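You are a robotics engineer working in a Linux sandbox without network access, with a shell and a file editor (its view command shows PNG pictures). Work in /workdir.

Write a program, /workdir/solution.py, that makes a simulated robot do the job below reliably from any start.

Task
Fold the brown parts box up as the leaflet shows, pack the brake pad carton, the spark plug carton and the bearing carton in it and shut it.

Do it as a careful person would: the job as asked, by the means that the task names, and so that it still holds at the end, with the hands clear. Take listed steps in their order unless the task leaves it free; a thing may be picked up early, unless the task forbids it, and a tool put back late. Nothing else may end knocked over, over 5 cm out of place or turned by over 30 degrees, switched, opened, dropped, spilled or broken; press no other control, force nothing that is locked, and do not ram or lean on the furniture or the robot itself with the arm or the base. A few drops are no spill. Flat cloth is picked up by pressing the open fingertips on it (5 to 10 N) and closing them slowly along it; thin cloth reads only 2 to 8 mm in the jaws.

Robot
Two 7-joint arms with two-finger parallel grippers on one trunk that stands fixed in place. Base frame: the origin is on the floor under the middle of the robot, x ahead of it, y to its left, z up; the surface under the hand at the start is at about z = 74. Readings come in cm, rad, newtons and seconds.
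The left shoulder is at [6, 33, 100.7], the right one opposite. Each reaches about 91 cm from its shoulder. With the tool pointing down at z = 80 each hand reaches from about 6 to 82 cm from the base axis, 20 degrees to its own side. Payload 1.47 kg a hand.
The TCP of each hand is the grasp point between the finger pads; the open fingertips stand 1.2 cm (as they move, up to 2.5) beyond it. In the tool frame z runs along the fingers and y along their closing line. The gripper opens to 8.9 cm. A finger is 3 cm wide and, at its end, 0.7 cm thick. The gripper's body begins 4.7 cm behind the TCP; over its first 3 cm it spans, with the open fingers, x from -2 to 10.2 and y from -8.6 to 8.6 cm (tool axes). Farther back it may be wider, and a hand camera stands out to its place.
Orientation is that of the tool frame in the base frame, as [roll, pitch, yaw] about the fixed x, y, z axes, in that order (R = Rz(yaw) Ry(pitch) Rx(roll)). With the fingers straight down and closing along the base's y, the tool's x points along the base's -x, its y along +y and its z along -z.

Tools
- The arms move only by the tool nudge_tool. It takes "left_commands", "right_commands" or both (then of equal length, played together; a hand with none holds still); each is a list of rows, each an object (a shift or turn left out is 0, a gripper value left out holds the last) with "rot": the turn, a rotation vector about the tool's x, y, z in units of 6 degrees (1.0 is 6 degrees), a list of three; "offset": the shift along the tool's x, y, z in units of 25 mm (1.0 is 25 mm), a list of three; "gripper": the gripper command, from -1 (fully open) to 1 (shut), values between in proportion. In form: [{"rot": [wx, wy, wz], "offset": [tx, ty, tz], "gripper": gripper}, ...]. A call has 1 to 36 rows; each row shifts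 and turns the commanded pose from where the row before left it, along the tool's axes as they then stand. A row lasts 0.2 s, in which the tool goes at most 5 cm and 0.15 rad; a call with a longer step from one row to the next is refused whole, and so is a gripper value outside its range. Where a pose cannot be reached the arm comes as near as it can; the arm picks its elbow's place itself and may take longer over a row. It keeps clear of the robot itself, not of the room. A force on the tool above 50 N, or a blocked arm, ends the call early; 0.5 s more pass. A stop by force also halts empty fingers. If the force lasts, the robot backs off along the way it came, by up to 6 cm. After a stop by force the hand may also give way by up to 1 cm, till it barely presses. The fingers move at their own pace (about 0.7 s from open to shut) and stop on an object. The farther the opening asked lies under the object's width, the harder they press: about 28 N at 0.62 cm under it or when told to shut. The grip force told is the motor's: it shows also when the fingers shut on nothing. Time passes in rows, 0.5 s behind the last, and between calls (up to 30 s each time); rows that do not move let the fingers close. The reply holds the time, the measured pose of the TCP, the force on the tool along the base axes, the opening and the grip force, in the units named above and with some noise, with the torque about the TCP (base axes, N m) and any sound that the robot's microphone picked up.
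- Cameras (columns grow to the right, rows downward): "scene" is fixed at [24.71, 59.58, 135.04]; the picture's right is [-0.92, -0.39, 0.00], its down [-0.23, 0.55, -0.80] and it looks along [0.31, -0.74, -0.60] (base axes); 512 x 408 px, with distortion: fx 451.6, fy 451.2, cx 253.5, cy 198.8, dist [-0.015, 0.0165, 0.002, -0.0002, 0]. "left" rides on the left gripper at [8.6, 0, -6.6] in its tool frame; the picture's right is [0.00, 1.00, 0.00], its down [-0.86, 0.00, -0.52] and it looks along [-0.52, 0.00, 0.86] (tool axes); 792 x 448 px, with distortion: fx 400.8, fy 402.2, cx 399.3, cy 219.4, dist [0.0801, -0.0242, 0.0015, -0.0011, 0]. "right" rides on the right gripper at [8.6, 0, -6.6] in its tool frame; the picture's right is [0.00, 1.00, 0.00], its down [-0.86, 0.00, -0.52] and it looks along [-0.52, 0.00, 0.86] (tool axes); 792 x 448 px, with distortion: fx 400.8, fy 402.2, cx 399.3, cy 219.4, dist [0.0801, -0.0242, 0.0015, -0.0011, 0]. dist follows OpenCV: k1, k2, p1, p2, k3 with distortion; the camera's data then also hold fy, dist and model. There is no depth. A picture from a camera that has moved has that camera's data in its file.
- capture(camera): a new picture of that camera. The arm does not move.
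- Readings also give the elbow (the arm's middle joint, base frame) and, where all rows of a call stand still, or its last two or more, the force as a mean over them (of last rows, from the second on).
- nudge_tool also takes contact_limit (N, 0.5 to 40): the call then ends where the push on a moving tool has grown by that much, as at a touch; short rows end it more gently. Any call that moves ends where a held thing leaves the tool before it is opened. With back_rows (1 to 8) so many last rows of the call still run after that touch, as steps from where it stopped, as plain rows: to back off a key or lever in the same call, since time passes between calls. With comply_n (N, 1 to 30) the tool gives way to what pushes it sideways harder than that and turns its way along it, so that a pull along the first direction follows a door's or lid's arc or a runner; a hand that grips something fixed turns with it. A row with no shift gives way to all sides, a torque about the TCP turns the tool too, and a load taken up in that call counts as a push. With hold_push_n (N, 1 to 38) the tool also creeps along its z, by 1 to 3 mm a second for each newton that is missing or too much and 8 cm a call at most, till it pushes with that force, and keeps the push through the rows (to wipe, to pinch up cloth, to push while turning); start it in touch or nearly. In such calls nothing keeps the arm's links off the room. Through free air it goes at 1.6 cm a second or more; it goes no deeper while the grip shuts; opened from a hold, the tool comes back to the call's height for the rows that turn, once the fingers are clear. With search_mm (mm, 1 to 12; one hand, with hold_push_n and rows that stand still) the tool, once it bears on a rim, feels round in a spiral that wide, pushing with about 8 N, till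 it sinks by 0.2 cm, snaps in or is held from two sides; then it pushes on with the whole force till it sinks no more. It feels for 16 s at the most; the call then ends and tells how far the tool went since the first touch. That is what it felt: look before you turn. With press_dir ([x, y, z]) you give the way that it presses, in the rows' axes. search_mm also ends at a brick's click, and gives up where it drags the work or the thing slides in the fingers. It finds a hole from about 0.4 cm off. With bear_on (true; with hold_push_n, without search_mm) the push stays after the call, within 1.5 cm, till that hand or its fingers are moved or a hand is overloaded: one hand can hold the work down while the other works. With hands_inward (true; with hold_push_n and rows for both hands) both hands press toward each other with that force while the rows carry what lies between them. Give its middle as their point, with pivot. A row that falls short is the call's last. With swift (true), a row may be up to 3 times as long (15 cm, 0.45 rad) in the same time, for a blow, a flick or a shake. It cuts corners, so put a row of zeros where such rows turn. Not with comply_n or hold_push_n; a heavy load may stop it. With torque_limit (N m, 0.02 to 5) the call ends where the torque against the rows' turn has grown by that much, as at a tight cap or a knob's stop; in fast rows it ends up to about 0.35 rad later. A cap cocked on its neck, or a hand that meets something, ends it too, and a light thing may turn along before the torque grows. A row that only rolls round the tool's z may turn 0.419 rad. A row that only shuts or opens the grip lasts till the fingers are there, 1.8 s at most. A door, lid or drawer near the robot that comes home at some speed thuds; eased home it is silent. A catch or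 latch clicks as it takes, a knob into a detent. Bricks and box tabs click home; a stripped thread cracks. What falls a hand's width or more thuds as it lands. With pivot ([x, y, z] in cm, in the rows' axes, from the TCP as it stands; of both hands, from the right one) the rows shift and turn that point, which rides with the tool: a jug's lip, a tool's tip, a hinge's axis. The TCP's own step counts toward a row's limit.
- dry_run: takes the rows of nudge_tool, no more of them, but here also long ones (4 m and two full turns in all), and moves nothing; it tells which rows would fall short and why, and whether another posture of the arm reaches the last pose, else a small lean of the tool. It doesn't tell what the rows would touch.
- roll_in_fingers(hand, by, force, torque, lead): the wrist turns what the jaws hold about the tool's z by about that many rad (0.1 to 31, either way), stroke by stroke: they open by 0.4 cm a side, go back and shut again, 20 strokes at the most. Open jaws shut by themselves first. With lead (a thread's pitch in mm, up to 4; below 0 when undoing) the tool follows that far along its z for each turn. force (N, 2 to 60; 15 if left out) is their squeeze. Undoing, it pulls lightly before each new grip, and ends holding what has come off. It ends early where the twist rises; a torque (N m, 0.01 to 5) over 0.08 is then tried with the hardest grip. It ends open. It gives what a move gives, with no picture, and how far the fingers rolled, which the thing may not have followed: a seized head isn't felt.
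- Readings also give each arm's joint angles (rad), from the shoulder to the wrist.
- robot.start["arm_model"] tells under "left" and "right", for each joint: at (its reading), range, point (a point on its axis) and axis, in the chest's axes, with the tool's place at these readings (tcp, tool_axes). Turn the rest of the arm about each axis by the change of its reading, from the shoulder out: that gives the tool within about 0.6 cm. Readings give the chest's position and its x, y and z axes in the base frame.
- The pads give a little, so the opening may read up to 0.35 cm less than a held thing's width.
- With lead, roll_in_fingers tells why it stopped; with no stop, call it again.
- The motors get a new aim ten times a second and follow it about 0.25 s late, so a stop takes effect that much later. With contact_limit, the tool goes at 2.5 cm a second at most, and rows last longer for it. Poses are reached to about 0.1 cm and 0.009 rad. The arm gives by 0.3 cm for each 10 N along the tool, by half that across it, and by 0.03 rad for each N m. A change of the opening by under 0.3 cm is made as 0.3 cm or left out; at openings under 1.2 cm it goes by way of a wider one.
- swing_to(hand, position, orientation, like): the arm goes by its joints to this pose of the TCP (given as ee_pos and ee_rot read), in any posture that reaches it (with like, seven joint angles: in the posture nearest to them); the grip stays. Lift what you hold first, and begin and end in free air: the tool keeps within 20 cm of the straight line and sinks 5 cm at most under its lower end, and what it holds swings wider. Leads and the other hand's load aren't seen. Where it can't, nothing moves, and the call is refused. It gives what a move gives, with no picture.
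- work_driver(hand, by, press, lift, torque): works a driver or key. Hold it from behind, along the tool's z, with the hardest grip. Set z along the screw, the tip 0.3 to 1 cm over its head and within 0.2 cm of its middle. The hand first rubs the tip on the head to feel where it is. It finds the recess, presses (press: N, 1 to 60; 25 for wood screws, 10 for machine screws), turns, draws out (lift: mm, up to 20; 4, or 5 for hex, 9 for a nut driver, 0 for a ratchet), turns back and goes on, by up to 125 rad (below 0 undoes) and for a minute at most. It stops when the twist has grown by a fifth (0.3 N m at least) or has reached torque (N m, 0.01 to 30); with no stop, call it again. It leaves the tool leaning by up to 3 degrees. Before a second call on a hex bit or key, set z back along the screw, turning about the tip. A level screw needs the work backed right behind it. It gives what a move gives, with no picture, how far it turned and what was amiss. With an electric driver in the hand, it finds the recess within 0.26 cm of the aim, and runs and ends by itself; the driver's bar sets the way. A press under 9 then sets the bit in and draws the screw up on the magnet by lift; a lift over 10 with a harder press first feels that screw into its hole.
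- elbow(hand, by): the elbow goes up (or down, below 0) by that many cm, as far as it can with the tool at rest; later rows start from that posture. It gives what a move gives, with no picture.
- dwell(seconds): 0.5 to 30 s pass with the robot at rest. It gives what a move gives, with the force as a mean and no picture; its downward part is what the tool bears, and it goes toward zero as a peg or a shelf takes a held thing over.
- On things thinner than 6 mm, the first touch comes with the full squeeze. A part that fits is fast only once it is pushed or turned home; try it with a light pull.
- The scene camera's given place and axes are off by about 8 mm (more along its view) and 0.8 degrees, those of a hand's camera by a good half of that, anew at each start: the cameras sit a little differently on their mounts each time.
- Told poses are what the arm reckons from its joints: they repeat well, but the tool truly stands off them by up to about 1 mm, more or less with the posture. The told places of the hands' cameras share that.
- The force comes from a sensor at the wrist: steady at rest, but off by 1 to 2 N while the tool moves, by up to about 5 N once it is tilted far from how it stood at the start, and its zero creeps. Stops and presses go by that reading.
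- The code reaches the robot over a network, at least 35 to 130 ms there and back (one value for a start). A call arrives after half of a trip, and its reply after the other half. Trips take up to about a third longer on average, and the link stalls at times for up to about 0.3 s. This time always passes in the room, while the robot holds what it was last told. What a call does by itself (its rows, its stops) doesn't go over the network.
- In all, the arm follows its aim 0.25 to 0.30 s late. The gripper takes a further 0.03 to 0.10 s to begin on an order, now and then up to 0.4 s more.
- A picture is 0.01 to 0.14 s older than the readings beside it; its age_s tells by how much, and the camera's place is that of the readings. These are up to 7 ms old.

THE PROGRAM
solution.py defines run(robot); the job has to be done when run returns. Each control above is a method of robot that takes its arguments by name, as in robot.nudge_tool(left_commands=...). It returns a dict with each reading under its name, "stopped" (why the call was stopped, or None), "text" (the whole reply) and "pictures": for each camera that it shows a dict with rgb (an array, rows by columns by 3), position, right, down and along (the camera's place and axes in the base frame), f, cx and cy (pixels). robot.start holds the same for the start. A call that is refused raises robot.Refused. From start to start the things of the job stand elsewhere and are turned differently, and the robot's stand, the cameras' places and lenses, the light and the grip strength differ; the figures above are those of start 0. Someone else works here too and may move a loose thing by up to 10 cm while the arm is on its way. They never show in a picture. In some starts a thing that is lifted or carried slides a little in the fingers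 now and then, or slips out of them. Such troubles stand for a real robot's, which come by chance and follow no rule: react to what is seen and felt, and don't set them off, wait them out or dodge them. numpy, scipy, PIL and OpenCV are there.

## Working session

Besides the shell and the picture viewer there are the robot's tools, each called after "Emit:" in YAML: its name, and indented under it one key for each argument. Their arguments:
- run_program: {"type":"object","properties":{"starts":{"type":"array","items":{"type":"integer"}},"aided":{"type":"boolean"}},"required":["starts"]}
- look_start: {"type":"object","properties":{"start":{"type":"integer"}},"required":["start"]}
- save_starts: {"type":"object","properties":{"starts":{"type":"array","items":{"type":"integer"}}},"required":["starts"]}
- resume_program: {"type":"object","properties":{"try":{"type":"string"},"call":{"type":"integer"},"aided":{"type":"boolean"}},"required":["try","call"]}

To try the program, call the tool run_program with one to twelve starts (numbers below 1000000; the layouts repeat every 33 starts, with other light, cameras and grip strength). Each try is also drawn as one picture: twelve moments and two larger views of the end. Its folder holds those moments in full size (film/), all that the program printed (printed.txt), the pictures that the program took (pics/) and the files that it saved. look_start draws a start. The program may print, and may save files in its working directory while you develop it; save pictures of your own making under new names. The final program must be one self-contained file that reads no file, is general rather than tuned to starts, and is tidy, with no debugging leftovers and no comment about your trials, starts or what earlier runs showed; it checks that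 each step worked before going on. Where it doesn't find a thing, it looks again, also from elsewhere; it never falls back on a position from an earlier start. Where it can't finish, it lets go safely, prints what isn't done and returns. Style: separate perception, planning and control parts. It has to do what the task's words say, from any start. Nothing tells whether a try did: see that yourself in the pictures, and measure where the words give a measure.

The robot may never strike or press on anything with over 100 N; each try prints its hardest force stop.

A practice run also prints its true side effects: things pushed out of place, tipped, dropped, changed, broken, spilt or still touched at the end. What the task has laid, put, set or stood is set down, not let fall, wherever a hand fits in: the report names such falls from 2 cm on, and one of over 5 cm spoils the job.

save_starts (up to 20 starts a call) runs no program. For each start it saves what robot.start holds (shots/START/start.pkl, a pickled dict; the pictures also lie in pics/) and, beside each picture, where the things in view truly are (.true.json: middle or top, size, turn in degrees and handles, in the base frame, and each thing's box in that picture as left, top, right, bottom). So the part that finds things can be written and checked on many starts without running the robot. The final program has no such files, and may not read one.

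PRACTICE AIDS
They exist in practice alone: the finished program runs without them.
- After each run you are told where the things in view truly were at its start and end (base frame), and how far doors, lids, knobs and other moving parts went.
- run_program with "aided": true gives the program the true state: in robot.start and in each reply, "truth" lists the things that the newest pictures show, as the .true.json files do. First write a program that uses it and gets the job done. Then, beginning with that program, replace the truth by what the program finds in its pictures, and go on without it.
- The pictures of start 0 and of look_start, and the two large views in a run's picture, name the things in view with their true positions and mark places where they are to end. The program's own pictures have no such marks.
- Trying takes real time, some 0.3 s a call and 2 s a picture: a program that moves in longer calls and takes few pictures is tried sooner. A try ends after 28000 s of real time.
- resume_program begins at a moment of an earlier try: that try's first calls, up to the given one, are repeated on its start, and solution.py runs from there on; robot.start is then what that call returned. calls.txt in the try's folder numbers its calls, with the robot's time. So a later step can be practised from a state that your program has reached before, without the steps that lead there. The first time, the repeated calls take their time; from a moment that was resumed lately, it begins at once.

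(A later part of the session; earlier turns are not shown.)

```bash
cd /workdir && cat src/a_geometry.py src/b_perception.py
```

```text
"""Folds the brown parts box from its flat blank, packs the three cartons in it and shuts it.

The file has five parts: geometry, perception, planning, control and the job itself.
Lengths are in cm, angles in degrees and forces in N.
"""
import re
from collections import namedtuple

import cv2
import numpy as np
from scipy.optimize import least_squares
from scipy.spatial import ConvexHull
from scipy.spatial.transform import Rotation

# ======================================================================================
# Geometry
# ======================================================================================

# A hand, and the side of the box that is nearest to it, goes by the sign of its y.
LEFT, RIGHT = 1, -1
HANDS = (LEFT, RIGHT)
NAME = {LEFT: 'left', RIGHT: 'right'}
FRONT, BACK = -1, 1
EX, EY, EZ = np.eye(3)
TABLE_Z = 74.0
OPEN = 8.89

Pose = namedtuple('Pose', 'position axes opening', defaults=(None,))


class Setback(Exception):
    """A step did not go as planned."""


def vec(*values):
    return np.array(values, float)


def unit(v):
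    return np.asarray(v, float) / np.linalg.norm(v)


def cos(degrees):
    return np.cos(np.radians(degrees))


def sin(degrees):
    return np.sin(np.radians(degrees))


def wrap(angle, period=360):
    return (angle + period / 2) % period - period / 2


def sweep(start, end, step):
    """Evenly spaced values from start to end, both included, at most a step apart."""
    return np.linspace(start, end, int(abs(end - start) / step) + 2)


def turn(axis, degrees):
    return cv2.Rodrigues(unit(axis) * np.radians(degrees))[0]


def attitude(azimuth, toward=EX, lean=0):
    """Axes of a tool that points down, its camera at the azimuth and its wrist leaning."""
    return turn(np.cross(EZ, toward), lean) @ turn(EZ, azimuth) @ np.diag([1.0, -1.0, -1.0])


def between_tips(opening=0.0):
    """The point between the fingertips in the tool frame; they swing forward as they shut."""
    return vec(0, 0, np.sqrt(5.5 ** 2 - (opening / 2 - 0.9) ** 2) - 3.004)


def pad_tip(axes, direction, opening):
    """The end of the pad, in the tool frame, of the finger that lies toward the direction."""
    return between_tips(opening) + np.sign(axes[:, 1] @ direction) * opening / 2 * EY


class Frame:
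    """A frame on the table top."""

    def __init__(self, x, y, yaw):
        self.x, self.y, self.yaw = x, y, yaw
        self.origin = vec(x, y, TABLE_Z)
        self.axes = turn(EZ, yaw)

    def world(self, points):
        return self.origin + np.asarray(points, float) @ self.axes.T

    def local(self, points):
        return (np.asarray(points, float) - self.origin) @ self.axes

    def blend(self, other, share):
        return Frame(*(vec(self.x, self.y, self.yaw) * (1 - share)
                       + vec(other.x, other.y, other.yaw) * share))

    def pose(self, place, axes, opening, tool_point):
        """The pose that puts a point of the tool at a place, both given in this frame."""
        return Pose(self.world(place - axes @ tool_point), self.axes @ axes, opening)

    def tips_at(self, place, axes, opening=0.0):
        return self.pose(place, axes, opening, between_tips(opening))

    def pad_at(self, place, axes, direction, opening=OPEN):
        return self.pose(place, axes, opening, pad_tip(axes, direction, opening))


TABLE = Frame(0, 0, 0)

# The box has its frame in the middle of its floor: x from the front wall to the lid, y to
# the left. Its creases lie in the middle of the card.
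CARD = 0.28
CREASE_Z = CARD / 2
FLOOR_X, FLOOR_Y = 7.15, 9.15
WALL, LID, LID_Y, TUCK = 4.35, 13.3, 8.7, 3.5
EAR_X = 6.83
BACK_CREASE = vec(FLOOR_X, 0, CREASE_Z)

Panel = namedtuple('Panel', 'parent hinge axis outline')


def blank():
    """The panels as they lie flat, parents first. A positive angle folds a panel up."""
    def across(*half):
        return np.array(half + tuple((x, -y) for x, y in reversed(half)))

    panels = {
        'floor': Panel(None, (FLOOR_X, 0), EY, across((-7.15, 9.15), (7.15, 9.15))),
        'front wall': Panel('floor', (-FLOOR_X, 0), EY, across((-11.45, 9.3), (-7.15, 9.3))),
        'wall top': Panel('front wall', (-11.45, 0), EY, across((-12.12, 8.85), (-11.45, 8.85))),
        'inner wall': Panel('wall top', (-12.12, 0), EY, across(
            (-16.18, 3.3), (-16.5, 3.4), (-16.5, 6.7), (-16.18, 6.8), (-16.18, 8.65), (-12.12, 8.65))),
        'back wall': Panel(None, (FLOOR_X, 0), -EY, across((7.15, 9.15), (11.5, 9.15))),
        'lid': Panel('back wall', (11.5, 0), -EY, across((11.5, 8.7), (24.8, 8.7))),
        'flap': Panel('lid', (24.8, 0), -EY, across((24.8, 8.15), (28.3, 7.2))),
    }
    for hand in HANDS:
        side, mirror = NAME[hand] + ' side', vec(1, hand)
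        panels[side] = Panel('floor', (0, FLOOR_Y * hand), hand * EX, mirror * [
            (-6.8, 9.15), (-6.8, 13.5), (6.85, 13.5), (6.85, 9.15)])
        panels[NAME[hand] + ' front ear'] = Panel(side, (-6.8, 0), EY, mirror * [
            (-6.8, 9.42), (-12.3, 9.42), (-12.3, 12.3), (-10.3, 13.3), (-6.8, 13.3)])
        panels[NAME[hand] + ' back ear'] = Panel(side, (6.85, 0), -EY, mirror * [
            (6.85, 9.42), (11.85, 9.42), (11.85, 12.3), (9.9, 13.3), (6.85, 13.3)])
        panels[NAME[hand] + ' wing'] = Panel('lid', (0, LID_Y * hand), hand * EX, mirror * [
            (12.1, 8.7), (12.3, 9.55), (13.0, 10.4), (14.2, 11.3), (15.9, 12.2), (22.8, 12.2), (24.1, 8.7)])
    return panels


PANELS = blank()


def frame_of(state):
    return Frame(state['x'], state['y'], state['yaw'])


def placements(state):
    """The turn and the shift that bring each panel from the flat blank to its place.

    A state holds the box's x, y and yaw and the angle of each panel. The floor has an angle
    while the tray is reared up on its back crease."""
    frame = frame_of(state)
    placed = {None: (frame.axes, frame.origin)}
    for name, panel in PANELS.items():
        axes, origin = placed[panel.parent]
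        hinge, fold = vec(*panel.hinge, CREASE_Z), turn(panel.axis, state[name])
        placed[name] = (axes @ fold, origin + axes @ (hinge - fold @ hinge))
    return tuple(np.array([placed[name][k] for name in PANELS]) for k in (0, 1))


Carton = namedtuple('Carton', 'name length width height place azimuth')
CARTONS = (
    Carton('brake pad carton', 8.5, 5.2, 2.6, (0.2, -4.3), 0),
    Carton('spark plug carton', 8.8, 2.4, 2.4, (0.2, 1.4), 0),
    Carton('bearing carton', 4.8, 4.8, 2.0, (0.2, 5.45), 90),
)


# ======================================================================================
# Perception
# ======================================================================================

# A state also holds how each hand camera sits off its told place: three shifts, three turns.
MOUNT = {hand: ['%s camera %d' % (NAME[hand], k) for k in range(6)] for hand in HANDS}
PALE = vec(0.8, -1.3, 1.0)      # mix of the log colours in which card is paler than wood


class View:
    """A picture from a hand camera, with the parts of it that the hands do not hide."""

    def __init__(self, hand, picture, hand_poses):
        self.hand, self.picture = hand, picture
        self.colour = np.log(cv2.GaussianBlur(picture['rgb'].astype(np.float32), (0, 0), 0.7) + 8)
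        self.clear = np.zeros(self.colour.shape[:2], np.uint8)
        self.clear[3:-3, 3:-3] = 1
        told = dict.fromkeys(MOUNT[hand], 0.0)
        for other, pose in hand_poses.items():
            for corners in hand_parts(pose.opening, with_body=other != hand):
                hull = cv2.convexHull(np.int32(self.project(pose.position + corners @ pose.axes.T, told)))
                cv2.fillConvexPoly(self.clear, hull, 0)

    def camera(self, state):
        mount = vec(*(state[key] for key in MOUNT[self.hand]))
        axes = np.column_stack([self.picture[key] for key in ('right', 'down', 'along')])
        return self.picture['position'] + axes @ mount[:3], axes @ cv2.Rodrigues(np.radians(mount[3:]))[0]

    def project(self, points, state):
        position, axes = self.camera(state)
        x, y, depth = np.moveaxis((points - position) @ axes, -1, 0)
        x, y = x / np.maximum(depth, 0.5), y / np.maximum(depth, 0.5)
        k1, k2, p1, p2, k3 = self.picture['dist']
        r2 = np.minimum(x * x + y * y, 1.6)
        radial = 1 + r2 * (k1 + r2 * (k2 + r2 * k3))
        u = x * (radial + 2 * p1 * np.clip(y, -1, 1) + 2 * p2 * np.clip(x, -1.2, 1.2)) + p2 * r2
        v = y * (radial + 2 * p2 * np.clip(x, -1.2, 1.2) + 2 * p1 * np.clip(y, -1, 1)) + p1 * r2
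        return np.stack([self.picture['f'] * u + self.picture['cx'], self.picture['fy'] * v + self.picture['cy']], -1)

    def read(self, image, pixels):
        """The image's values at the nearest pixels."""
        columns, rows = np.moveaxis(np.rint(pixels).astype(int), -1, 0)
        return image[rows.clip(0, image.shape[0] - 1), columns.clip(0, image.shape[1] - 1)]

    def shows(self, pixels):
        return self.read(self.clear, pixels) > 0


def hand_parts(opening, with_body):
    """Corners of the boxes that enclose the fingers and the body, in the tool frame."""
    tip = between_tips(opening)[2] + 0.3
    parts = [[(x, side * (opening / 2 + y), z) for x in (-1.8, 1.8)
              for y, z in ((-0.3, tip), (1.1, tip), (-0.8, -4.7), (4.2, -4.7))] for side in (-1, 1)]
    if with_body:
        parts.append([(x, y, z) for x in (-4, 5) for y in (-5, 5) for z in (-4.7, -30)])
    return np.array(parts, float)


# ---- The box's edges ----

class Edges:
    """Short pieces of the panels' outlines, on the inner and on the outer face of the card."""

    def __init__(self):
        self.names = list(PANELS)
        self.hulls = [ConvexHull(panel.outline).equations for panel in PANELS.values()]
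        pieces = [(index, [(*a, z), (*b, z)], outward, z > 0, self.crease_at(name, (a + b) / 2, outward))
                  for index, (name, panel) in enumerate(PANELS.items())
                  for a, b, outward in self.cut_up(panel.outline) for z in (CARD, 0)]
        self.panel, self.ends, self.outward, self.inner, self.crease = map(np.array, zip(*pieces))

    @staticmethod
    def cut_up(outline):
        sense = np.sign(cv2.contourArea(np.float32(outline), oriented=True))
        for a, b in zip(outline, np.roll(outline, -1, axis=0)):
            length = np.linalg.norm(b - a)
            if length > 0.8:
                stops = np.linspace(a + 0.15 * unit(b - a), b - 0.15 * unit(b - a), int(length / 2) + 2)
                yield from ((p, q, sense * np.cross(vec(*unit(b - a), 0), EZ)) for p, q in zip(stops, stops[1:]))

    def within(self, index, points):
        return (points @ self.hulls[index][:, :2].T + self.hulls[index][:, 2] < 0).all(-1)

    def crease_at(self, name, point, outward):
        """The panel that turns about this piece of outline; -1 where the card is cut."""
        for index, (other, panel) in enumerate(PANELS.items()):
            if other != name and self.within(index, point + 0.05 * outward[:2]):
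                if panel.parent == name or {name, other} == {'floor', 'back wall'}:
                    return index
                if PANELS[name].parent == other:
                    return self.names.index(name)
        return -1

    def place(self, state, chosen):
        axes, origins = (part[self.panel[chosen]] for part in placements(state))
        return np.einsum('nij,nkj->nki', axes, self.ends[chosen]) + origins[:, None]

    def visible(self, view, state):
        """The pieces that should show, their normals in the picture (pointing off the panel)
        and which of them bound a face that is turned up to the light."""
        axes, origins = placements(state)
        ends = self.place(state, slice(None))
        up = axes[self.panel, 2, 2] > 0.7
        folded = vec(*(abs(state[name]) for name in self.names))[self.crease] > 30
        on_table = up & ~self.inner & (ends[:, 0, 2] < TABLE_Z + 0.5)
        pixels = view.project(ends, state)
        along = pixels[:, 1] - pixels[:, 0]
        length = np.linalg.norm(along, axis=1)
        shown = ((self.crease < 0) | folded) & ~on_table & view.shows(pixels).all(1) & (length > 6)
        camera = view.camera(state)[0]
        for index in range(len(self.names)):
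            points, eye = (ends - origins[index]) @ axes[index], (camera - origins[index]) @ axes[index]
            for z in (0.03, CARD - 0.03):
                share = (z - points[..., 2]) / (eye[2] - points[..., 2] + 1e-9)
                hits = (points + share[..., None] * (eye - points))[..., :2]
                shown &= ~((share > 0) & (share < 1) & self.within(index, hits)).any(1)
        chosen = np.flatnonzero(shown)
        normals = along[chosen, ::-1] * (1, -1) / length[chosen, None]
        outward = np.einsum('nij,nj->ni', axes[self.panel[chosen]], self.outward[chosen])
        off = view.project(ends[chosen, 0] + 0.3 * outward, state) - pixels[chosen, 0]
        normals *= np.where((off * normals).sum(1) < 0, -1, 1)[:, None]
        return chosen, normals, (up & self.inner & (self.crease < 0))[chosen]


EDGES = Edges()


class Probe:
    """The steps in colour that a view shows across the expected edges, within some pixels."""

    def __init__(self, view, state, reach):
        self.view = view
        self.chosen, self.normals, lit = EDGES.visible(view, state)
        ends = view.project(EDGES.place(state, self.chosen), state)
        self.middles = ends.mean(1)
        shifts = np.arange(-reach - 2, reach + 3)
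        line = ends[:, :1] + np.linspace(0, 1, 9)[:, None] * (ends[:, 1:] - ends[:, :1])
        grid = np.float32(line[:, :, None] + shifts[:, None] * self.normals[:, None, None]).reshape(-1, len(shifts), 2)
        samples = cv2.remap(view.colour, grid, None, cv2.INTER_LINEAR) if len(grid) else np.zeros(0)
        profile = samples.reshape(-1, 9, len(shifts), 3).mean(1)
        step = (profile[:, :-2] - profile[:, 2:]) / 2
        size = np.sqrt((step ** 2).mean(2)) * (~lit[:, None] | (step @ PALE + step.mean(2) > 0))
        before, middle, after = size[:, :-2], size[:, 1:-1], size[:, 2:]
        peak = (middle > before) & (middle >= after) & view.shows(grid.reshape(-1, 9, len(shifts), 2)[:, 4, 2:-2])
        self.shift = shifts[2:-2] + (after - before) / np.maximum(2 * (2 * middle - before - after), 1e-6) * peak
        self.strength = peak * middle ** 2 / (middle ** 2 + 0.04 ** 2)

    def offsets(self, state):
        """How far the edges of another state lie off the probed ones, in pixels."""
        middles = self.view.project(EDGES.place(state, self.chosen), state).mean(1)
        return ((middles - self.middles) * self.normals).sum(1)

    def pull(self, offsets, blur):
        """The step that each edge is drawn to, and how much that counts."""
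        weights = self.strength ** 2 * np.exp(-0.5 * ((self.shift - offsets[:, None]) / blur) ** 2)
        total = weights.sum(1) + 1e-9
        return (weights * self.shift).sum(1) / total, total / (total + 0.15)

    def support(self):
        return (self.strength * np.exp(-0.5 * (self.shift / 1.3) ** 2)).max(1, initial=0)


def align(views, state, spread, blurs=(6, 3.5, 2, 1.2)):
    """Adjusts the entries of the state that have a spread till its edges lie on those seen."""
    keys, scale = list(spread), vec(*spread.values())
    state, moved = dict(state), np.zeros(len(keys))
    for blur in blurs:
        probes = [Probe(view, state, int(2.5 * blur) + 3) for view in views]
        slopes = np.column_stack([np.concatenate([probe.offsets({**state, key: state[key] + 0.01}) for probe in probes])
                                  for key in keys]) / 0.01 * scale
        bounds = np.cumsum([len(probe.chosen) for probe in probes])[:-1]
        change = np.zeros(len(keys))
        for _ in range(8):
            pulls = [probe.pull(offsets, blur) for probe, offsets in zip(probes, np.split(slopes @ change, bounds))]
            target, weight = (np.concatenate(part) for part in zip(*pulls))
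            weighted = slopes.T * weight / (2 * blur) ** 2
            change = np.linalg.solve(weighted @ slopes + np.eye(len(keys)), weighted @ target - moved)
        moved += change
        state.update({key: state[key] + step for key, step in zip(keys, change * scale)})
    return state


def support(views, state):
    """The share of the expected edges that are seen; few edges count for little."""
    seen = np.concatenate([Probe(view, state, 4).support() for view in views])
    return seen.sum() / (len(seen) + 8)


def search_box(views, state, reach, swing, count=4):
    """The likeliest places of the box within a reach and a swing of the state's."""
    shifts, turns = np.arange(-reach, reach + 0.1, 0.8), np.arange(-swing, swing + 0.1, 2.5)
    grid = np.stack(np.meshgrid(shifts, shifts, [0], indexing='ij'), -1).reshape(-1, 1, 3)
    score = np.zeros((len(turns), len(grid)))
    centre = frame_of(state).origin
    for view in views:
        pale = cv2.GaussianBlur(view.colour @ PALE, (0, 0), 3)
        axes, _ = placements(state)
        chosen = np.flatnonzero(EDGES.inner & (EDGES.crease < 0) & (axes[EDGES.panel, 2, 2] > 0.7))
        middles = EDGES.place(state, chosen).mean(1) - centre
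        outward = 0.8 * np.einsum('nij,nj->ni', axes[EDGES.panel[chosen]], EDGES.outward[chosen])
        for k, angle in enumerate(turns):
            inside, outside = (view.project(centre + grid + (middles + sign * outward) @ turn(EZ, angle).T, state)
                               for sign in (-1, 1))
            step = view.read(pale, inside) - view.read(pale, outside)
            score[k] += (step.clip(-0.15, 0.15) * (view.shows(inside) & view.shows(outside))).sum(1)
    found = []
    for _ in range(count):
        k, place = np.unravel_index(score.argmax(), score.shape)
        x, y, _ = centre + grid[place, 0]
        found.append({**state, 'x': x, 'y': y, 'yaw': state['yaw'] + turns[k]})
        score[np.ix_(abs(turns - turns[k]) < 6, np.linalg.norm(grid - grid[place], axis=2)[:, 0] < 2)] = -np.inf
    return found
```

```bash
cd /workdir && cat src/c_planning.py src/d_control.py
```

```text
# ======================================================================================
# Planning
# ======================================================================================

REACH = 69.5
WRIST = 27.0
STIFF_ALONG, STIFF_ACROSS = 28.0, 14.0


def shoulder(hand):
    return vec(6, 33 * hand, 100.7)


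def stretch(hand, pose):
    """How far the wrist is from the shoulder in this pose."""
    return np.linalg.norm(pose.position - WRIST * pose.axes[:, 2] - shoulder(hand))


def subdivide(start, path, step, turn_step=0.14):
    """Cuts a path into pieces that fit one row each."""
    pieces = []
    for end in path:
        shift = end.position - start.position
        rotation = Rotation.from_matrix(start.axes.T @ end.axes).as_rotvec()
        count = int(max(np.linalg.norm(shift) / step, np.linalg.norm(rotation) / turn_step) - 1e-6) + 1
        for share in np.arange(1, count + 1) / count:
            axes = start.axes @ Rotation.from_rotvec(rotation * share).as_matrix()
            pieces.append(Pose(start.position + shift * share, axes, end.opening))
        start = end
    return pieces


def azimuth_and_tilt(hand, axes, roll=0.0):
    """Splits the tool's axes; of the azimuths a turn apart, it tells the one that the wrist
    reaches from the given roll of its last joint."""
    normal = np.cross(EZ, -axes[:, 2])
    size = np.linalg.norm(normal)
    tilt = normal / max(size, 1e-9) * np.arctan2(size, -axes[2, 2])
    x, y, _ = Rotation.from_rotvec(-tilt).apply(axes[:, 0])
    middle = (roll - 35) * hand
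    return middle + wrap(np.degrees(np.arctan2(y, x)) - middle), tilt


def route(hand, start, roll, goal, height):
    """A way up to the height above the table, across and down to the goal."""
    azimuth0, tilt0 = azimuth_and_tilt(hand, start.axes, roll)
    azimuth1, tilt1 = azimuth_and_tilt(hand, goal.axes)
    first, last = (np.maximum(p.position, (-np.inf, -np.inf, TABLE_Z + height)) for p in (start, goal))
    swing = np.radians(abs(azimuth1 - azimuth0)) + np.linalg.norm(tilt1 - tilt0)
    count = int(max(np.linalg.norm(last - first) / 4.0, swing / 0.135)) + 1
    way = [Pose(first, start.axes)] if first[2] > start.position[2] else []
    for share in np.arange(1, count + 1) / count:
        axes = (Rotation.from_rotvec(tilt0 + (tilt1 - tilt0) * share).as_matrix()
                @ attitude(azimuth0 + (azimuth1 - azimuth0) * share))
        way.append(Pose(first + (last - first) * share, axes, goal.opening))
    return way + ([goal] if last[2] > goal.position[2] else [])


def lookout(box, hand):
    """Where a free hand waits: beside the box and above it, with all of it in view."""
    return box.pose(vec(4, 14 * hand, 22), attitude(90 * hand), OPEN, np.zeros(3))


def workplace(table_edge):
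    """The box is folded square to the robot, its front wall hanging over the table's edge."""
    return Frame(table_edge + np.interp(table_edge, (30, 40), (10.5, 8.2)), 0, 0)


def first_side(box):
    """The side wall that is the easier to reach where the blank lies."""
    def effort(hand):
        return stretch(hand, box.pad_at(vec(0, 13 * hand, 2), attitude(0, hand * EY, 35), hand * EY))
    return min(HANDS, key=effort)


def tray_grip(box, hand, tilt, opening=None):
    """The grip on a side wall when the tray is rolled up about its back crease."""
    roll = turn(EY, tilt)
    place = BACK_CREASE + roll @ (vec(1.5, FLOOR_Y * hand, 3.25) - BACK_CREASE)
    return box.pose(place, roll @ attitude(0, -EX, 50), opening, np.zeros(3))


def farthest_roll(box, hand):
    return max(a for a in range(0, 91, 2) if a == 0 or stretch(hand, tray_grip(box, hand, a)) < REACH + 0.5)


# ======================================================================================
# Control
# ======================================================================================

class Arms:
    """Moves the hands through absolute poses and keeps the latest readings."""

    MAX_ROWS = 36

    def __init__(self, robot):
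        self.robot = robot
        self.reading = robot.start
        self.aim = {hand: self.pose(hand) for hand in HANDS}
        self.pressing = set()
        self.clicks = 0

    def pose(self, hand):
        angles = self.reading[NAME[hand] + '_ee_rot']
        return Pose(np.array(self.reading[NAME[hand] + '_ee_pos']),
                    Rotation.from_euler('xyz', angles).as_matrix())

    def point(self, hand, tool_point):
        pose = self.pose(hand)
        return pose.position + pose.axes @ tool_point

    def force(self, hand):
        return np.array(self.reading[NAME[hand] + '_ft_force'])

    def opening(self, hand):
        return self.reading[NAME[hand] + '_opening']

    def move(self, hand, path, step=4.0, rest=0, carrying=False, may_stop=False, **options):
        """Runs through the poses and rests some rows; tells whether a touch ended it early."""
        todo = subdivide(self.aim[hand], path + path[-1:] * rest, step)
        while todo:
            batch = todo[:self.MAX_ROWS]
            rows = [self.row(a, b) for a, b in zip([self.aim[hand]] + batch, batch)]
            self.reading = self.robot.nudge_tool(**{NAME[hand] + '_commands': rows}, **options)
            text = self.reading['text']
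            self.clicks += text.count('click')
            if not self.reading['stopped']:
                self.aim[hand], todo = batch[-1], todo[len(batch):]
                continue
            self.aim[hand] = self.pose(hand)
            if 'left the tool' not in text:
                if may_stop or 'contact_limit' in options:
                    return True
                raise Setback('the %s hand was stopped' % NAME[hand])
            if carrying:
                raise Setback('it slipped out of the %s hand' % NAME[hand])
            row = re.search(r'in row (\d+)', text)
            done = int(row.group(1)) - 1 if row else len(batch) - 1
            todo = subdivide(self.aim[hand], todo[done:], step)
        return False

    @staticmethod
    def row(start, end):
        rotation = Rotation.from_matrix(start.axes.T @ end.axes).as_rotvec()
        row = {'offset': list((end.position - start.position) @ start.axes / 2.5),
               'rot': list(np.degrees(rotation) / 6)}
        if end.opening is not None:
            row['gripper'] = float(np.clip(1 - 2 * end.opening / OPEN, -1, 1))
        return row

    def travel(self, hand, goal, height, **options):
        """Goes up to the height above the table, over to the goal and down to it."""
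        self.ease_off(hand)
        roll = np.degrees(self.reading[NAME[hand] + '_joint angles'][-1])
        self.move(hand, route(hand, self.aim[hand], roll, goal, height), rest=2, **options)
        self.aim[hand] = self.pose(hand)
        if np.linalg.norm(self.aim[hand].position - goal.position) > 1.0:
            raise Setback('the %s hand fell short of its goal' % NAME[hand])

    def shift(self, hand, offset, step=1.5, **options):
        aim = self.aim[hand]
        return self.move(hand, [Pose(aim.position + offset, aim.axes)], step, **options)

    def grip(self, hand, opening, rest=0):
        self.move(hand, [self.aim[hand]._replace(opening=opening)], rest=rest)
        return self.opening(hand)

    def press_direction(self, hand):
        """Down and a little toward the shoulder: the way in which the tip does not skid."""
        to_shoulder = (shoulder(hand) - self.aim[hand].position) * (1, 1, 0)
        return unit(0.45 * unit(to_shoulder) - EZ)

    def press(self, hand, force):
        """Leaves the hand pressing; an arm that gives way under the force tries a lesser one."""
        self.pressing.add(hand)
        for push in (force, force - 6, force - 12):
            aim = self.aim[hand]
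            if not self.move(hand, [aim], rest=10, may_stop=True, hold_push_n=push, bear_on=True,
                             press_dir=list(self.press_direction(hand) @ aim.axes)):
                return
        raise Setback('the %s hand cannot hold the box down' % NAME[hand])

    def ease_off(self, hand):
        if hand in self.pressing:
            self.pressing.remove(hand)
            self.aim[hand] = self.pose(hand)
            self.shift(hand, 0.4 * EZ - 3.2 * self.press_direction(hand), step=0.7, rest=2)
            self.aim[hand] = self.pose(hand)


# ---- Holding the box ----

HOLD_FORCE = 36


def hold_down(arms, box, hand, x, height=10):
    """Presses the card on the table with the shut fingers, leaving room for the other hand."""
    arms.travel(hand, box.tips_at(vec(x, 3.3 * hand, 0.9), attitude(0, hand * EY, 20)), height)
    arms.press(hand, HOLD_FORCE)


def check_pinch(opening, thickness, what):
    if not thickness - 0.22 < opening < thickness + 0.3:
        raise Setback('%s is not between the fingers' % what)


def side_grip(box, hand, x, opening=None):
    return box.pose(vec(x, FLOOR_Y * hand, 1.6), attitude(0), opening, between_tips())


def pinch_side(arms, box, hand, x):
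    """Takes the side wall next to the hand between the fingers, which stands it upright."""
    arms.travel(hand, side_grip(box, hand, x, 5.0), 10)
    check_pinch(arms.grip(hand, 0, rest=1), CARD, 'the side wall')


def drag(arms, box, hand, goal):
    pinch_side(arms, box, hand, 0)
    steps = int(max(np.linalg.norm(goal.origin - box.origin) / 1.5, abs(goal.yaw - box.yaw) / 3)) + 1
    arms.move(hand, [side_grip(box.blend(goal, k / steps), hand, 0) for k in range(1, steps + 1)], rest=2)
    arms.grip(hand, 5.0)


# ---- Folding a panel that lies flat on the table ----

class FlatPanel:
    """Folds a side wall or a lid wing with the outer finger of the hand on that side."""

    def __init__(self, arms, box, hand, x, crease_y, width):
        self.arms, self.box, self.hand, self.width = arms, box, hand, width
        self.out = hand * EY
        self.crease = vec(x, crease_y * hand, 0)

    def finger(self, out, z, lean=3, opening=OPEN):
        place = self.crease + out * self.out + z * EZ
        return self.box.pad_at(place, attitude(0, self.out, lean), self.out, opening)

    def felt(self):
        """Where the end of the pad is, as the distance out from the crease and the height."""
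        tip = pad_tip(attitude(0), self.out, self.arms.opening(self.hand))
        place = self.box.local(self.arms.point(self.hand, tip)) - self.crease
        return place @ self.out, place[2]

    def prise(self, push, top):
        """Pushes the pad against the cut edge and lifts it by friction till it stays ajar."""
        arms, hand, width = self.arms, self.hand, self.width
        arms.travel(hand, self.finger(width + 0.7, 0.6), 10)
        zero = arms.force(hand)

        def load():
            force = (arms.force(hand) - zero) @ self.box.axes
            return force @ self.out, force[2]

        for z in np.arange(0.05, -0.9, -0.12):
            arms.move(hand, [self.finger(width + 0.7, z)], 0.15, rest=2)
            if load()[1] > 1.0:
                break
        z += load()[1] / STIFF_ALONG - 0.08
        out = width - 0.8 * push / STIFF_ACROSS
        for _ in range(4):
            arms.move(hand, [self.finger(out, z)], 0.25, rest=2)
            if load()[0] > push - 1.2:
                break
            out -= (push - load()[0]) / STIFF_ACROSS
        edge = self.felt()[0]
        preload = edge - out
        arms.move(hand, [self.finger(edge - width * (1 - cos(a)) - preload * np.interp(a, (30, 60), (1, 0.8)),
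                                     z + 0.96 * width * sin(a))
                         for a in sweep(0, top, 4.5)[1:]], rest=2)
        held = load()[0] > push / 3
        way_down = [self.finger(edge * cos(a) + 0.3, z + edge * sin(a) - 0.2) for a in np.linspace(top - 8, 20, 3)]
        arms.move(hand, way_down + [self.finger(width + 1.2, 1.5)], 1.0)
        return held

    def push_over(self):
        """Gets under the raised panel and pushes it far past upright, as card springs back."""
        def behind(a):
            return self.finger(3.2 * cos(a), CREASE_Z + 3.2 * sin(a),
                               np.interp(a, (90, 150), (35, 10)), np.interp(a, (60, 110), (OPEN, 4)))

        under = [self.finger(self.width + 0.9, 0.4, 25), self.finger(self.width - 0.8, 0.45, 25),
                 self.finger(self.width - 1.4, 1.0, 35)]
        self.arms.move(self.hand, under + [behind(a) for a in sweep(40, 170, 10)], 0.6, rest=5)
        self.arms.move(self.hand, [behind(a) for a in sweep(155, 70, 17)], 1.0)

    def curl_over(self, angle):
        """Carries the edge of a short, stiff panel round on the pad and then presses it flat."""
        width, lap = self.width, 0.9

        def on_edge(a, preload):
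            return self.finger(width * cos(a) + CREASE_Z * sin(a) - preload, CREASE_Z + width * sin(a) - lap)

        def behind(a):
            return self.finger((width - lap) * cos(a), CREASE_Z + (width - lap) * sin(a),
                               np.interp(a, (90, 150), (3, 8)), np.interp(a, (90, 130), (OPEN, 5)))

        rise = [on_edge(angle, -1.2)] + [on_edge(a, 0.9) for a in np.arange(angle, 85, 6)] + [behind(90)]
        self.arms.move(self.hand, rise, 0.4, rest=2)
        self.arms.move(self.hand, [behind(a) for a in sweep(100, 185, 10)], 0.6, rest=5)
        self.arms.move(self.hand, [behind(a) for a in sweep(175, 45, 22)] + [self.finger(width + 0.5, width + 1)], 1.0)


# ---- Ears and front wall ----

def fold_ear(arms, box, hand, end):
    """Sweeps an ear inward. A back ear is then clamped flat on its side wall, so that it
    springs back to square; a front ear stays short of square, to lean on the front wall."""
    axes = attitude(0)

    def behind(a):
        along = vec(end * cos(a), -hand * sin(a), 0)
        across = vec(-end * sin(a), -hand * cos(a), 0)
        stand_off = CREASE_Z + 1.45 * abs(sin(a)) + 1.3 * max(0, cos(a))
        place = vec(EAR_X * end, 9.2 * hand, 2.2) + 3.6 * along - stand_off * across
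        return box.pad_at(place, axes, -hand * EY, np.interp(a, (10, 70), (0, 5)))

    arms.travel(hand, behind(-55), 9.5)
    if end == FRONT:
        arms.move(hand, [behind(a) for a in sweep(-40, 152, 15)], 1.2, rest=2)
        arms.move(hand, [behind(a) for a in sweep(135, 75, 20)], 1.5)
        return
    clamp = [box.tips_at(vec(2.6, (9.3 - w / 2) * hand, 2.2), axes, w) for w in (3.2, 2.4, 1.6)]
    arms.move(hand, [behind(a) for a in sweep(-40, 135, 15)], 1.2)
    arms.move(hand, clamp + [box.tips_at(vec(2.6, 8.85 * hand, 2.2), axes)], 0.4, rest=5)
    clamped = arms.opening(hand)
    arms.move(hand, [box.tips_at(vec(2.6, 8.5 * hand, z), axes, 2.5) for z in (2.2, 6.0)], 0.8)
    if not 0.6 < clamped < 1.6:
        raise Setback('the back ear was not clamped')


def raise_front_wall(arms, box, hand):
    """Lifts the front wall from below, where it overhangs the table, and creases it upright."""
    def finger(x, z):
        return box.pad_at(vec(x, 4 * hand, z), attitude(-90 * hand, -EX, 35), -EX, 4.6)

    def behind(a):
        return finger(-FLOOR_X - 7.6 * cos(a), CREASE_Z + 7.6 * sin(a))

    arms.travel(hand, finger(-18, 1.5), 10)
    arms.move(hand, [finger(-17.6, -1.6), finger(-15.2, -1.6)] + [behind(a) for a in sweep(0, 90, 11)], 1.0, rest=2)
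    arms.move(hand, [behind(a) for a in (70, 55, 40)] + [finger(-16.5, 8)], 1.5)


def roll_wall_top(arms, box, hand):
    """One finger stands the front wall up and rolls its top over the ears, while the other
    finger keeps the side wall upright, so that its ear lies low enough. It stays there."""
    opening = 6.0
    corner = between_tips(opening) + vec(1.43, hand * opening / 2, 0)

    def finger(x, z, other_y, pitch, lean=28):
        axes = turn(EY, -pitch) @ turn(EZ, -10 * hand) @ attitude(0, hand * EY, lean)
        y = hand * (other_y + opening * axes[1, 1])
        return box.pose(vec(x, y, z), axes, opening, corner)

    def over(a, other_y):
        return finger(-7.1 + 2.6 * sin(a) - CREASE_Z * cos(a), 4.44 + 2.6 * cos(a) + CREASE_Z * sin(a),
                      other_y, 18 - a / 5)

    def down(a):
        return finger(-6.43 + 2.2 * cos(a) + CREASE_Z * sin(a), 4.44 - 2.2 * sin(a) + CREASE_Z * cos(a),
                      9.35, -a / 2)

    arms.travel(hand, finger(-17, 2.8, 11, 0, 5), 11)
    arms.move(hand, [finger(-15.8, 3.2, 11, 0, 5), finger(-13.5, 5, 11, 3, 12), finger(-10.3, 6.6, 11, 10, 22),
                     over(0, 11), over(20, 11)], 0.8, rest=2)
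    arms.move(hand, [over(25, 9.3)], 0.5, rest=2)
    arms.move(hand, [over(a, 9.3) for a in range(35, 91, 11)] + [down(a) for a in (10, 20, 30)], 0.5, rest=2)


def astride_front_wall(box, hand, y, z, opening):
    return box.pad_at(vec(-7.4, y * hand, z), attitude(90 * hand), -EX, opening)


def take_over_inner_wall(arms, box, hand):
    """Comes down astride the front wall, the inner finger on the rolled-over inner wall."""
    arms.travel(hand, astride_front_wall(box, hand, 3, 6, 3.6), 11)
    arms.move(hand, [astride_front_wall(box, hand, 3, 3, 3.6)], 0.5, rest=2)


def squeeze_inner_wall(arms, box, hand):
    """Squeezes the inner wall against the front wall. The pad goes down past its lower edge,
    between the tabs, and carries that edge along, so that the tabs do not jam on the floor."""
    def astride(y, z, opening):
        return astride_front_wall(box, hand, y, z, opening)

    arms.move(hand, [astride(2, 2.2, 3.3), astride(1, 1.3, 3.2), astride(1, 0.42, 3.2)], 0.4, rest=2)
    for opening in (2.6, 2.1, 1.6, 1.0):
        arms.move(hand, [astride(1, 0.42, opening)._replace(opening=opening - 0.5)], 0.4, rest=3)
    squeezed = arms.opening(hand)
    arms.move(hand, [astride(1, 0.6, 1.0)._replace(opening=3.5)], rest=2)
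    arms.shift(hand, 7 * EZ)
    return squeezed


def press_wall_top(arms, box, hand):
    def tips(z):
        return box.tips_at(vec(-6.65, 3 * hand, z), attitude(90 * hand))

    arms.travel(hand, tips(7.5), 10)
    arms.move(hand, [tips(5.3)], 1.0, rest=2)
    arms.move(hand, [tips(4.15)], 0.25, rest=3)
    arms.move(hand, [tips(7.5)], 1.0)


# ---- Back wall, flap and lid ----

def raise_back_wall(arms, box, hand):
    """Creases the back wall by rolling the tray up onto it, while the lid is held down."""
    top = farthest_roll(box, hand)
    arms.travel(hand, tray_grip(box, hand, 0, 3.5), 11)
    check_pinch(arms.grip(hand, 0, rest=1), CARD, 'the side wall')
    arms.move(hand, [tray_grip(box, hand, a) for a in sweep(5, top, 6)], rest=5)
    arms.move(hand, [tray_grip(box, hand, a) for a in sweep(top - 5, top / 2, 6)], rest=2)
    arms.grip(hand, 3.5)
    arms.shift(hand, box.axes @ turn(EY, top / 2) @ vec(0, 0, 4.5))


def lower_tray(arms, box, hand, tilt):
    """Sets the tray down again, which lifts the lid; the hand goes on holding it."""
    arms.move(hand, [tray_grip(box, hand, a) for a in sweep(tilt, 0, 6)], rest=2)


def bend_flap(arms, box, hand, slope):
    """Pushes the lid up to where its flap can be pinched, and bends the flap by leaning it
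    forward while the lid goes down again."""
    def place(a, radius):
        return BACK_CREASE + vec(radius * cos(a), 2.5 * hand, radius * sin(a))

    def push(a, gap=0.0, opening=OPEN):
        axes = (turn(EY, np.interp(a, (45, 80), (-10, 6)))
                @ attitude(-90 * hand, hand * EY, np.interp(a, (40, 70), (20, 0))))
        return box.pad_at(place(a, WALL + LID + TUCK) + gap * EX + 2.0 * axes[:, 2], axes, EX, opening)

    def pinch(a, flap):
        axes = turn(EY, 90 - a - flap) @ attitude(-90 * hand)
        return box.tips_at(place(a, WALL + LID) - 1.5 * axes[:, 2], axes)

    arms.travel(hand, push(slope, 1.2), 18)
    arms.move(hand, [push(a) for a in sweep(slope, 80, 3)], 1.0)
    arms.move(hand, [push(80, 0.2, opening) for opening in (7, 5.5, 4, 2.5, 1)] + [pinch(80, 4)], 0.5, rest=4)
    check_pinch(arms.opening(hand), CARD, 'the flap')
    arms.move(hand, [pinch(80 - 58 * share, 4 + 116 * share) for share in sweep(0, 1, 0.05)], rest=5)
    arms.move(hand, [pinch(22 + 14 * share, 120 - 55 * share) for share in sweep(0, 1, 0.15)], rest=1)
    arms.grip(hand, 3.0)
    arms.shift(hand, -4.0 * arms.aim[hand].axes[:, 2])


class Lid:
    """Shuts the lid with one hand: the rear finger pushes the lid, the front finger the flap.
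    The gap is the angle that the lid still has to go."""

    CREASE = vec(FLOOR_X - 0.05, 0, CREASE_Z + WALL)

    def __init__(self, arms, box, hand):
        self.arms, self.box, self.hand = arms, box, hand

    def rear_finger(self, place, lean=0, opening=OPEN):
        return self.box.pad_at(place + 1.5 * self.hand * EY, attitude(90 * self.hand, -EX, lean), EX, opening)

    def both_fingers(self, front, rear):
        span = rear - front
        return self.rear_finger(rear, np.degrees(np.arctan2(span[2], span[0])), min(np.linalg.norm(span), OPEN))

    def on_lid(self, gap, radius=10.3):
        return self.CREASE + turn(EY, gap) @ vec(-radius, 0, CREASE_Z)

    def on_flap(self, gap, droop):
        return self.CREASE + turn(EY, gap) @ vec(-LID, 0, 0) + turn(EY, -droop) @ vec(-2.8, 0, CREASE_Z)

    def swing_over(self, slope):
        """Hooks the far end of the lid: the back wall rises first, then the wings go in."""
        def behind(a, gap=0.0):
            corner = BACK_CREASE + (WALL + LID) * vec(cos(a), 0, sin(a))
            return self.rear_finger(corner + vec(gap + 0.1, 0, -1.7), np.interp(a, (40, 70), (10, 0)))

        self.arms.travel(self.hand, behind(slope, 1.8), 19)
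        rise = [behind(a) for a in sweep(slope, 90, 4)]
        fall = [self.rear_finger(self.on_lid(gap, np.interp(gap, (25, 80), (10.3, 11.6)))) for gap in sweep(85, 22, 4)]
        self.arms.move(self.hand, rise + fall, 1.0, rest=2)

    def back_up(self, hand):
        """Sets the other hand behind the box, which would else slide away from the flap's push."""
        def tips(x):
            return self.box.tips_at(vec(x, 0, 1.2), attitude(0, hand * EY, 25))

        self.arms.travel(hand, tips(9.8), 16)
        self.arms.move(hand, [tips(8.75)], 0.3, rest=2)

    def tuck(self):
        arms, hand = self.arms, self.hand
        lid = self.on_lid(19)
        arms.move(hand, [self.both_fingers(lid - 8.5 * EX, lid), self.both_fingers(self.on_flap(19, 30), lid)], 0.4, rest=3)
        arms.move(hand, [self.both_fingers(self.on_flap(19, droop), lid) for droop in sweep(36, 95, 5)], 0.3, rest=3)
        guide = self.on_flap(14.5, 95)
        way_in = [self.both_fingers(self.on_flap(gap, 95), self.on_lid(gap)) for gap in (17.5, 16, 14.5)]
        way_in += [self.both_fingers(guide - (14.5 - gap) / 10 * EX, self.on_lid(gap)) for gap in sweep(13.5, 8, 1)]
        if arms.move(hand, way_in, 0.3, rest=2, contact_limit=12):
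            raise Setback('the flap did not go in')
        clear = vec(-7.5, 0, 5.3)
        arms.move(hand, [self.both_fingers(clear, self.on_lid(gap)) for gap in sweep(8, -0.2, 1.5)], 0.4, rest=3)
        arms.shift(hand, 3 * EZ, 0.6)


# ---- Cartons ----

GRIP_DEPTH = 1.3


def carton_grip(frame, carton, lift, azimuth, opening=None):
    place = vec(0, 0, carton.height - GRIP_DEPTH + lift)
    return frame.pose(place, attitude(azimuth), opening, between_tips(carton.width))


def pick_up(arms, hand, carton, frame, azimuth):
    arms.travel(hand, carton_grip(frame, carton, 0, azimuth, min(carton.width + 2.4, OPEN)), 10)
    check_pinch(arms.grip(hand, carton.width - 0.8, rest=2), carton.width, 'the ' + carton.name)


def set_down(arms, hand, carton, frame, azimuth, floor, height):
    arms.travel(hand, carton_grip(frame, carton, height, azimuth), height + carton.height, carrying=True)
    arms.move(hand, [carton_grip(frame, carton, floor + 1.2, azimuth)], 1.0, carrying=True)
    arms.move(hand, [carton_grip(frame, carton, floor - 0.15, azimuth)], 0.25, rest=2, contact_limit=4)
    arms.grip(hand, carton.width + 0.7, rest=2)
    arms.shift(hand, 6 * EZ)
```

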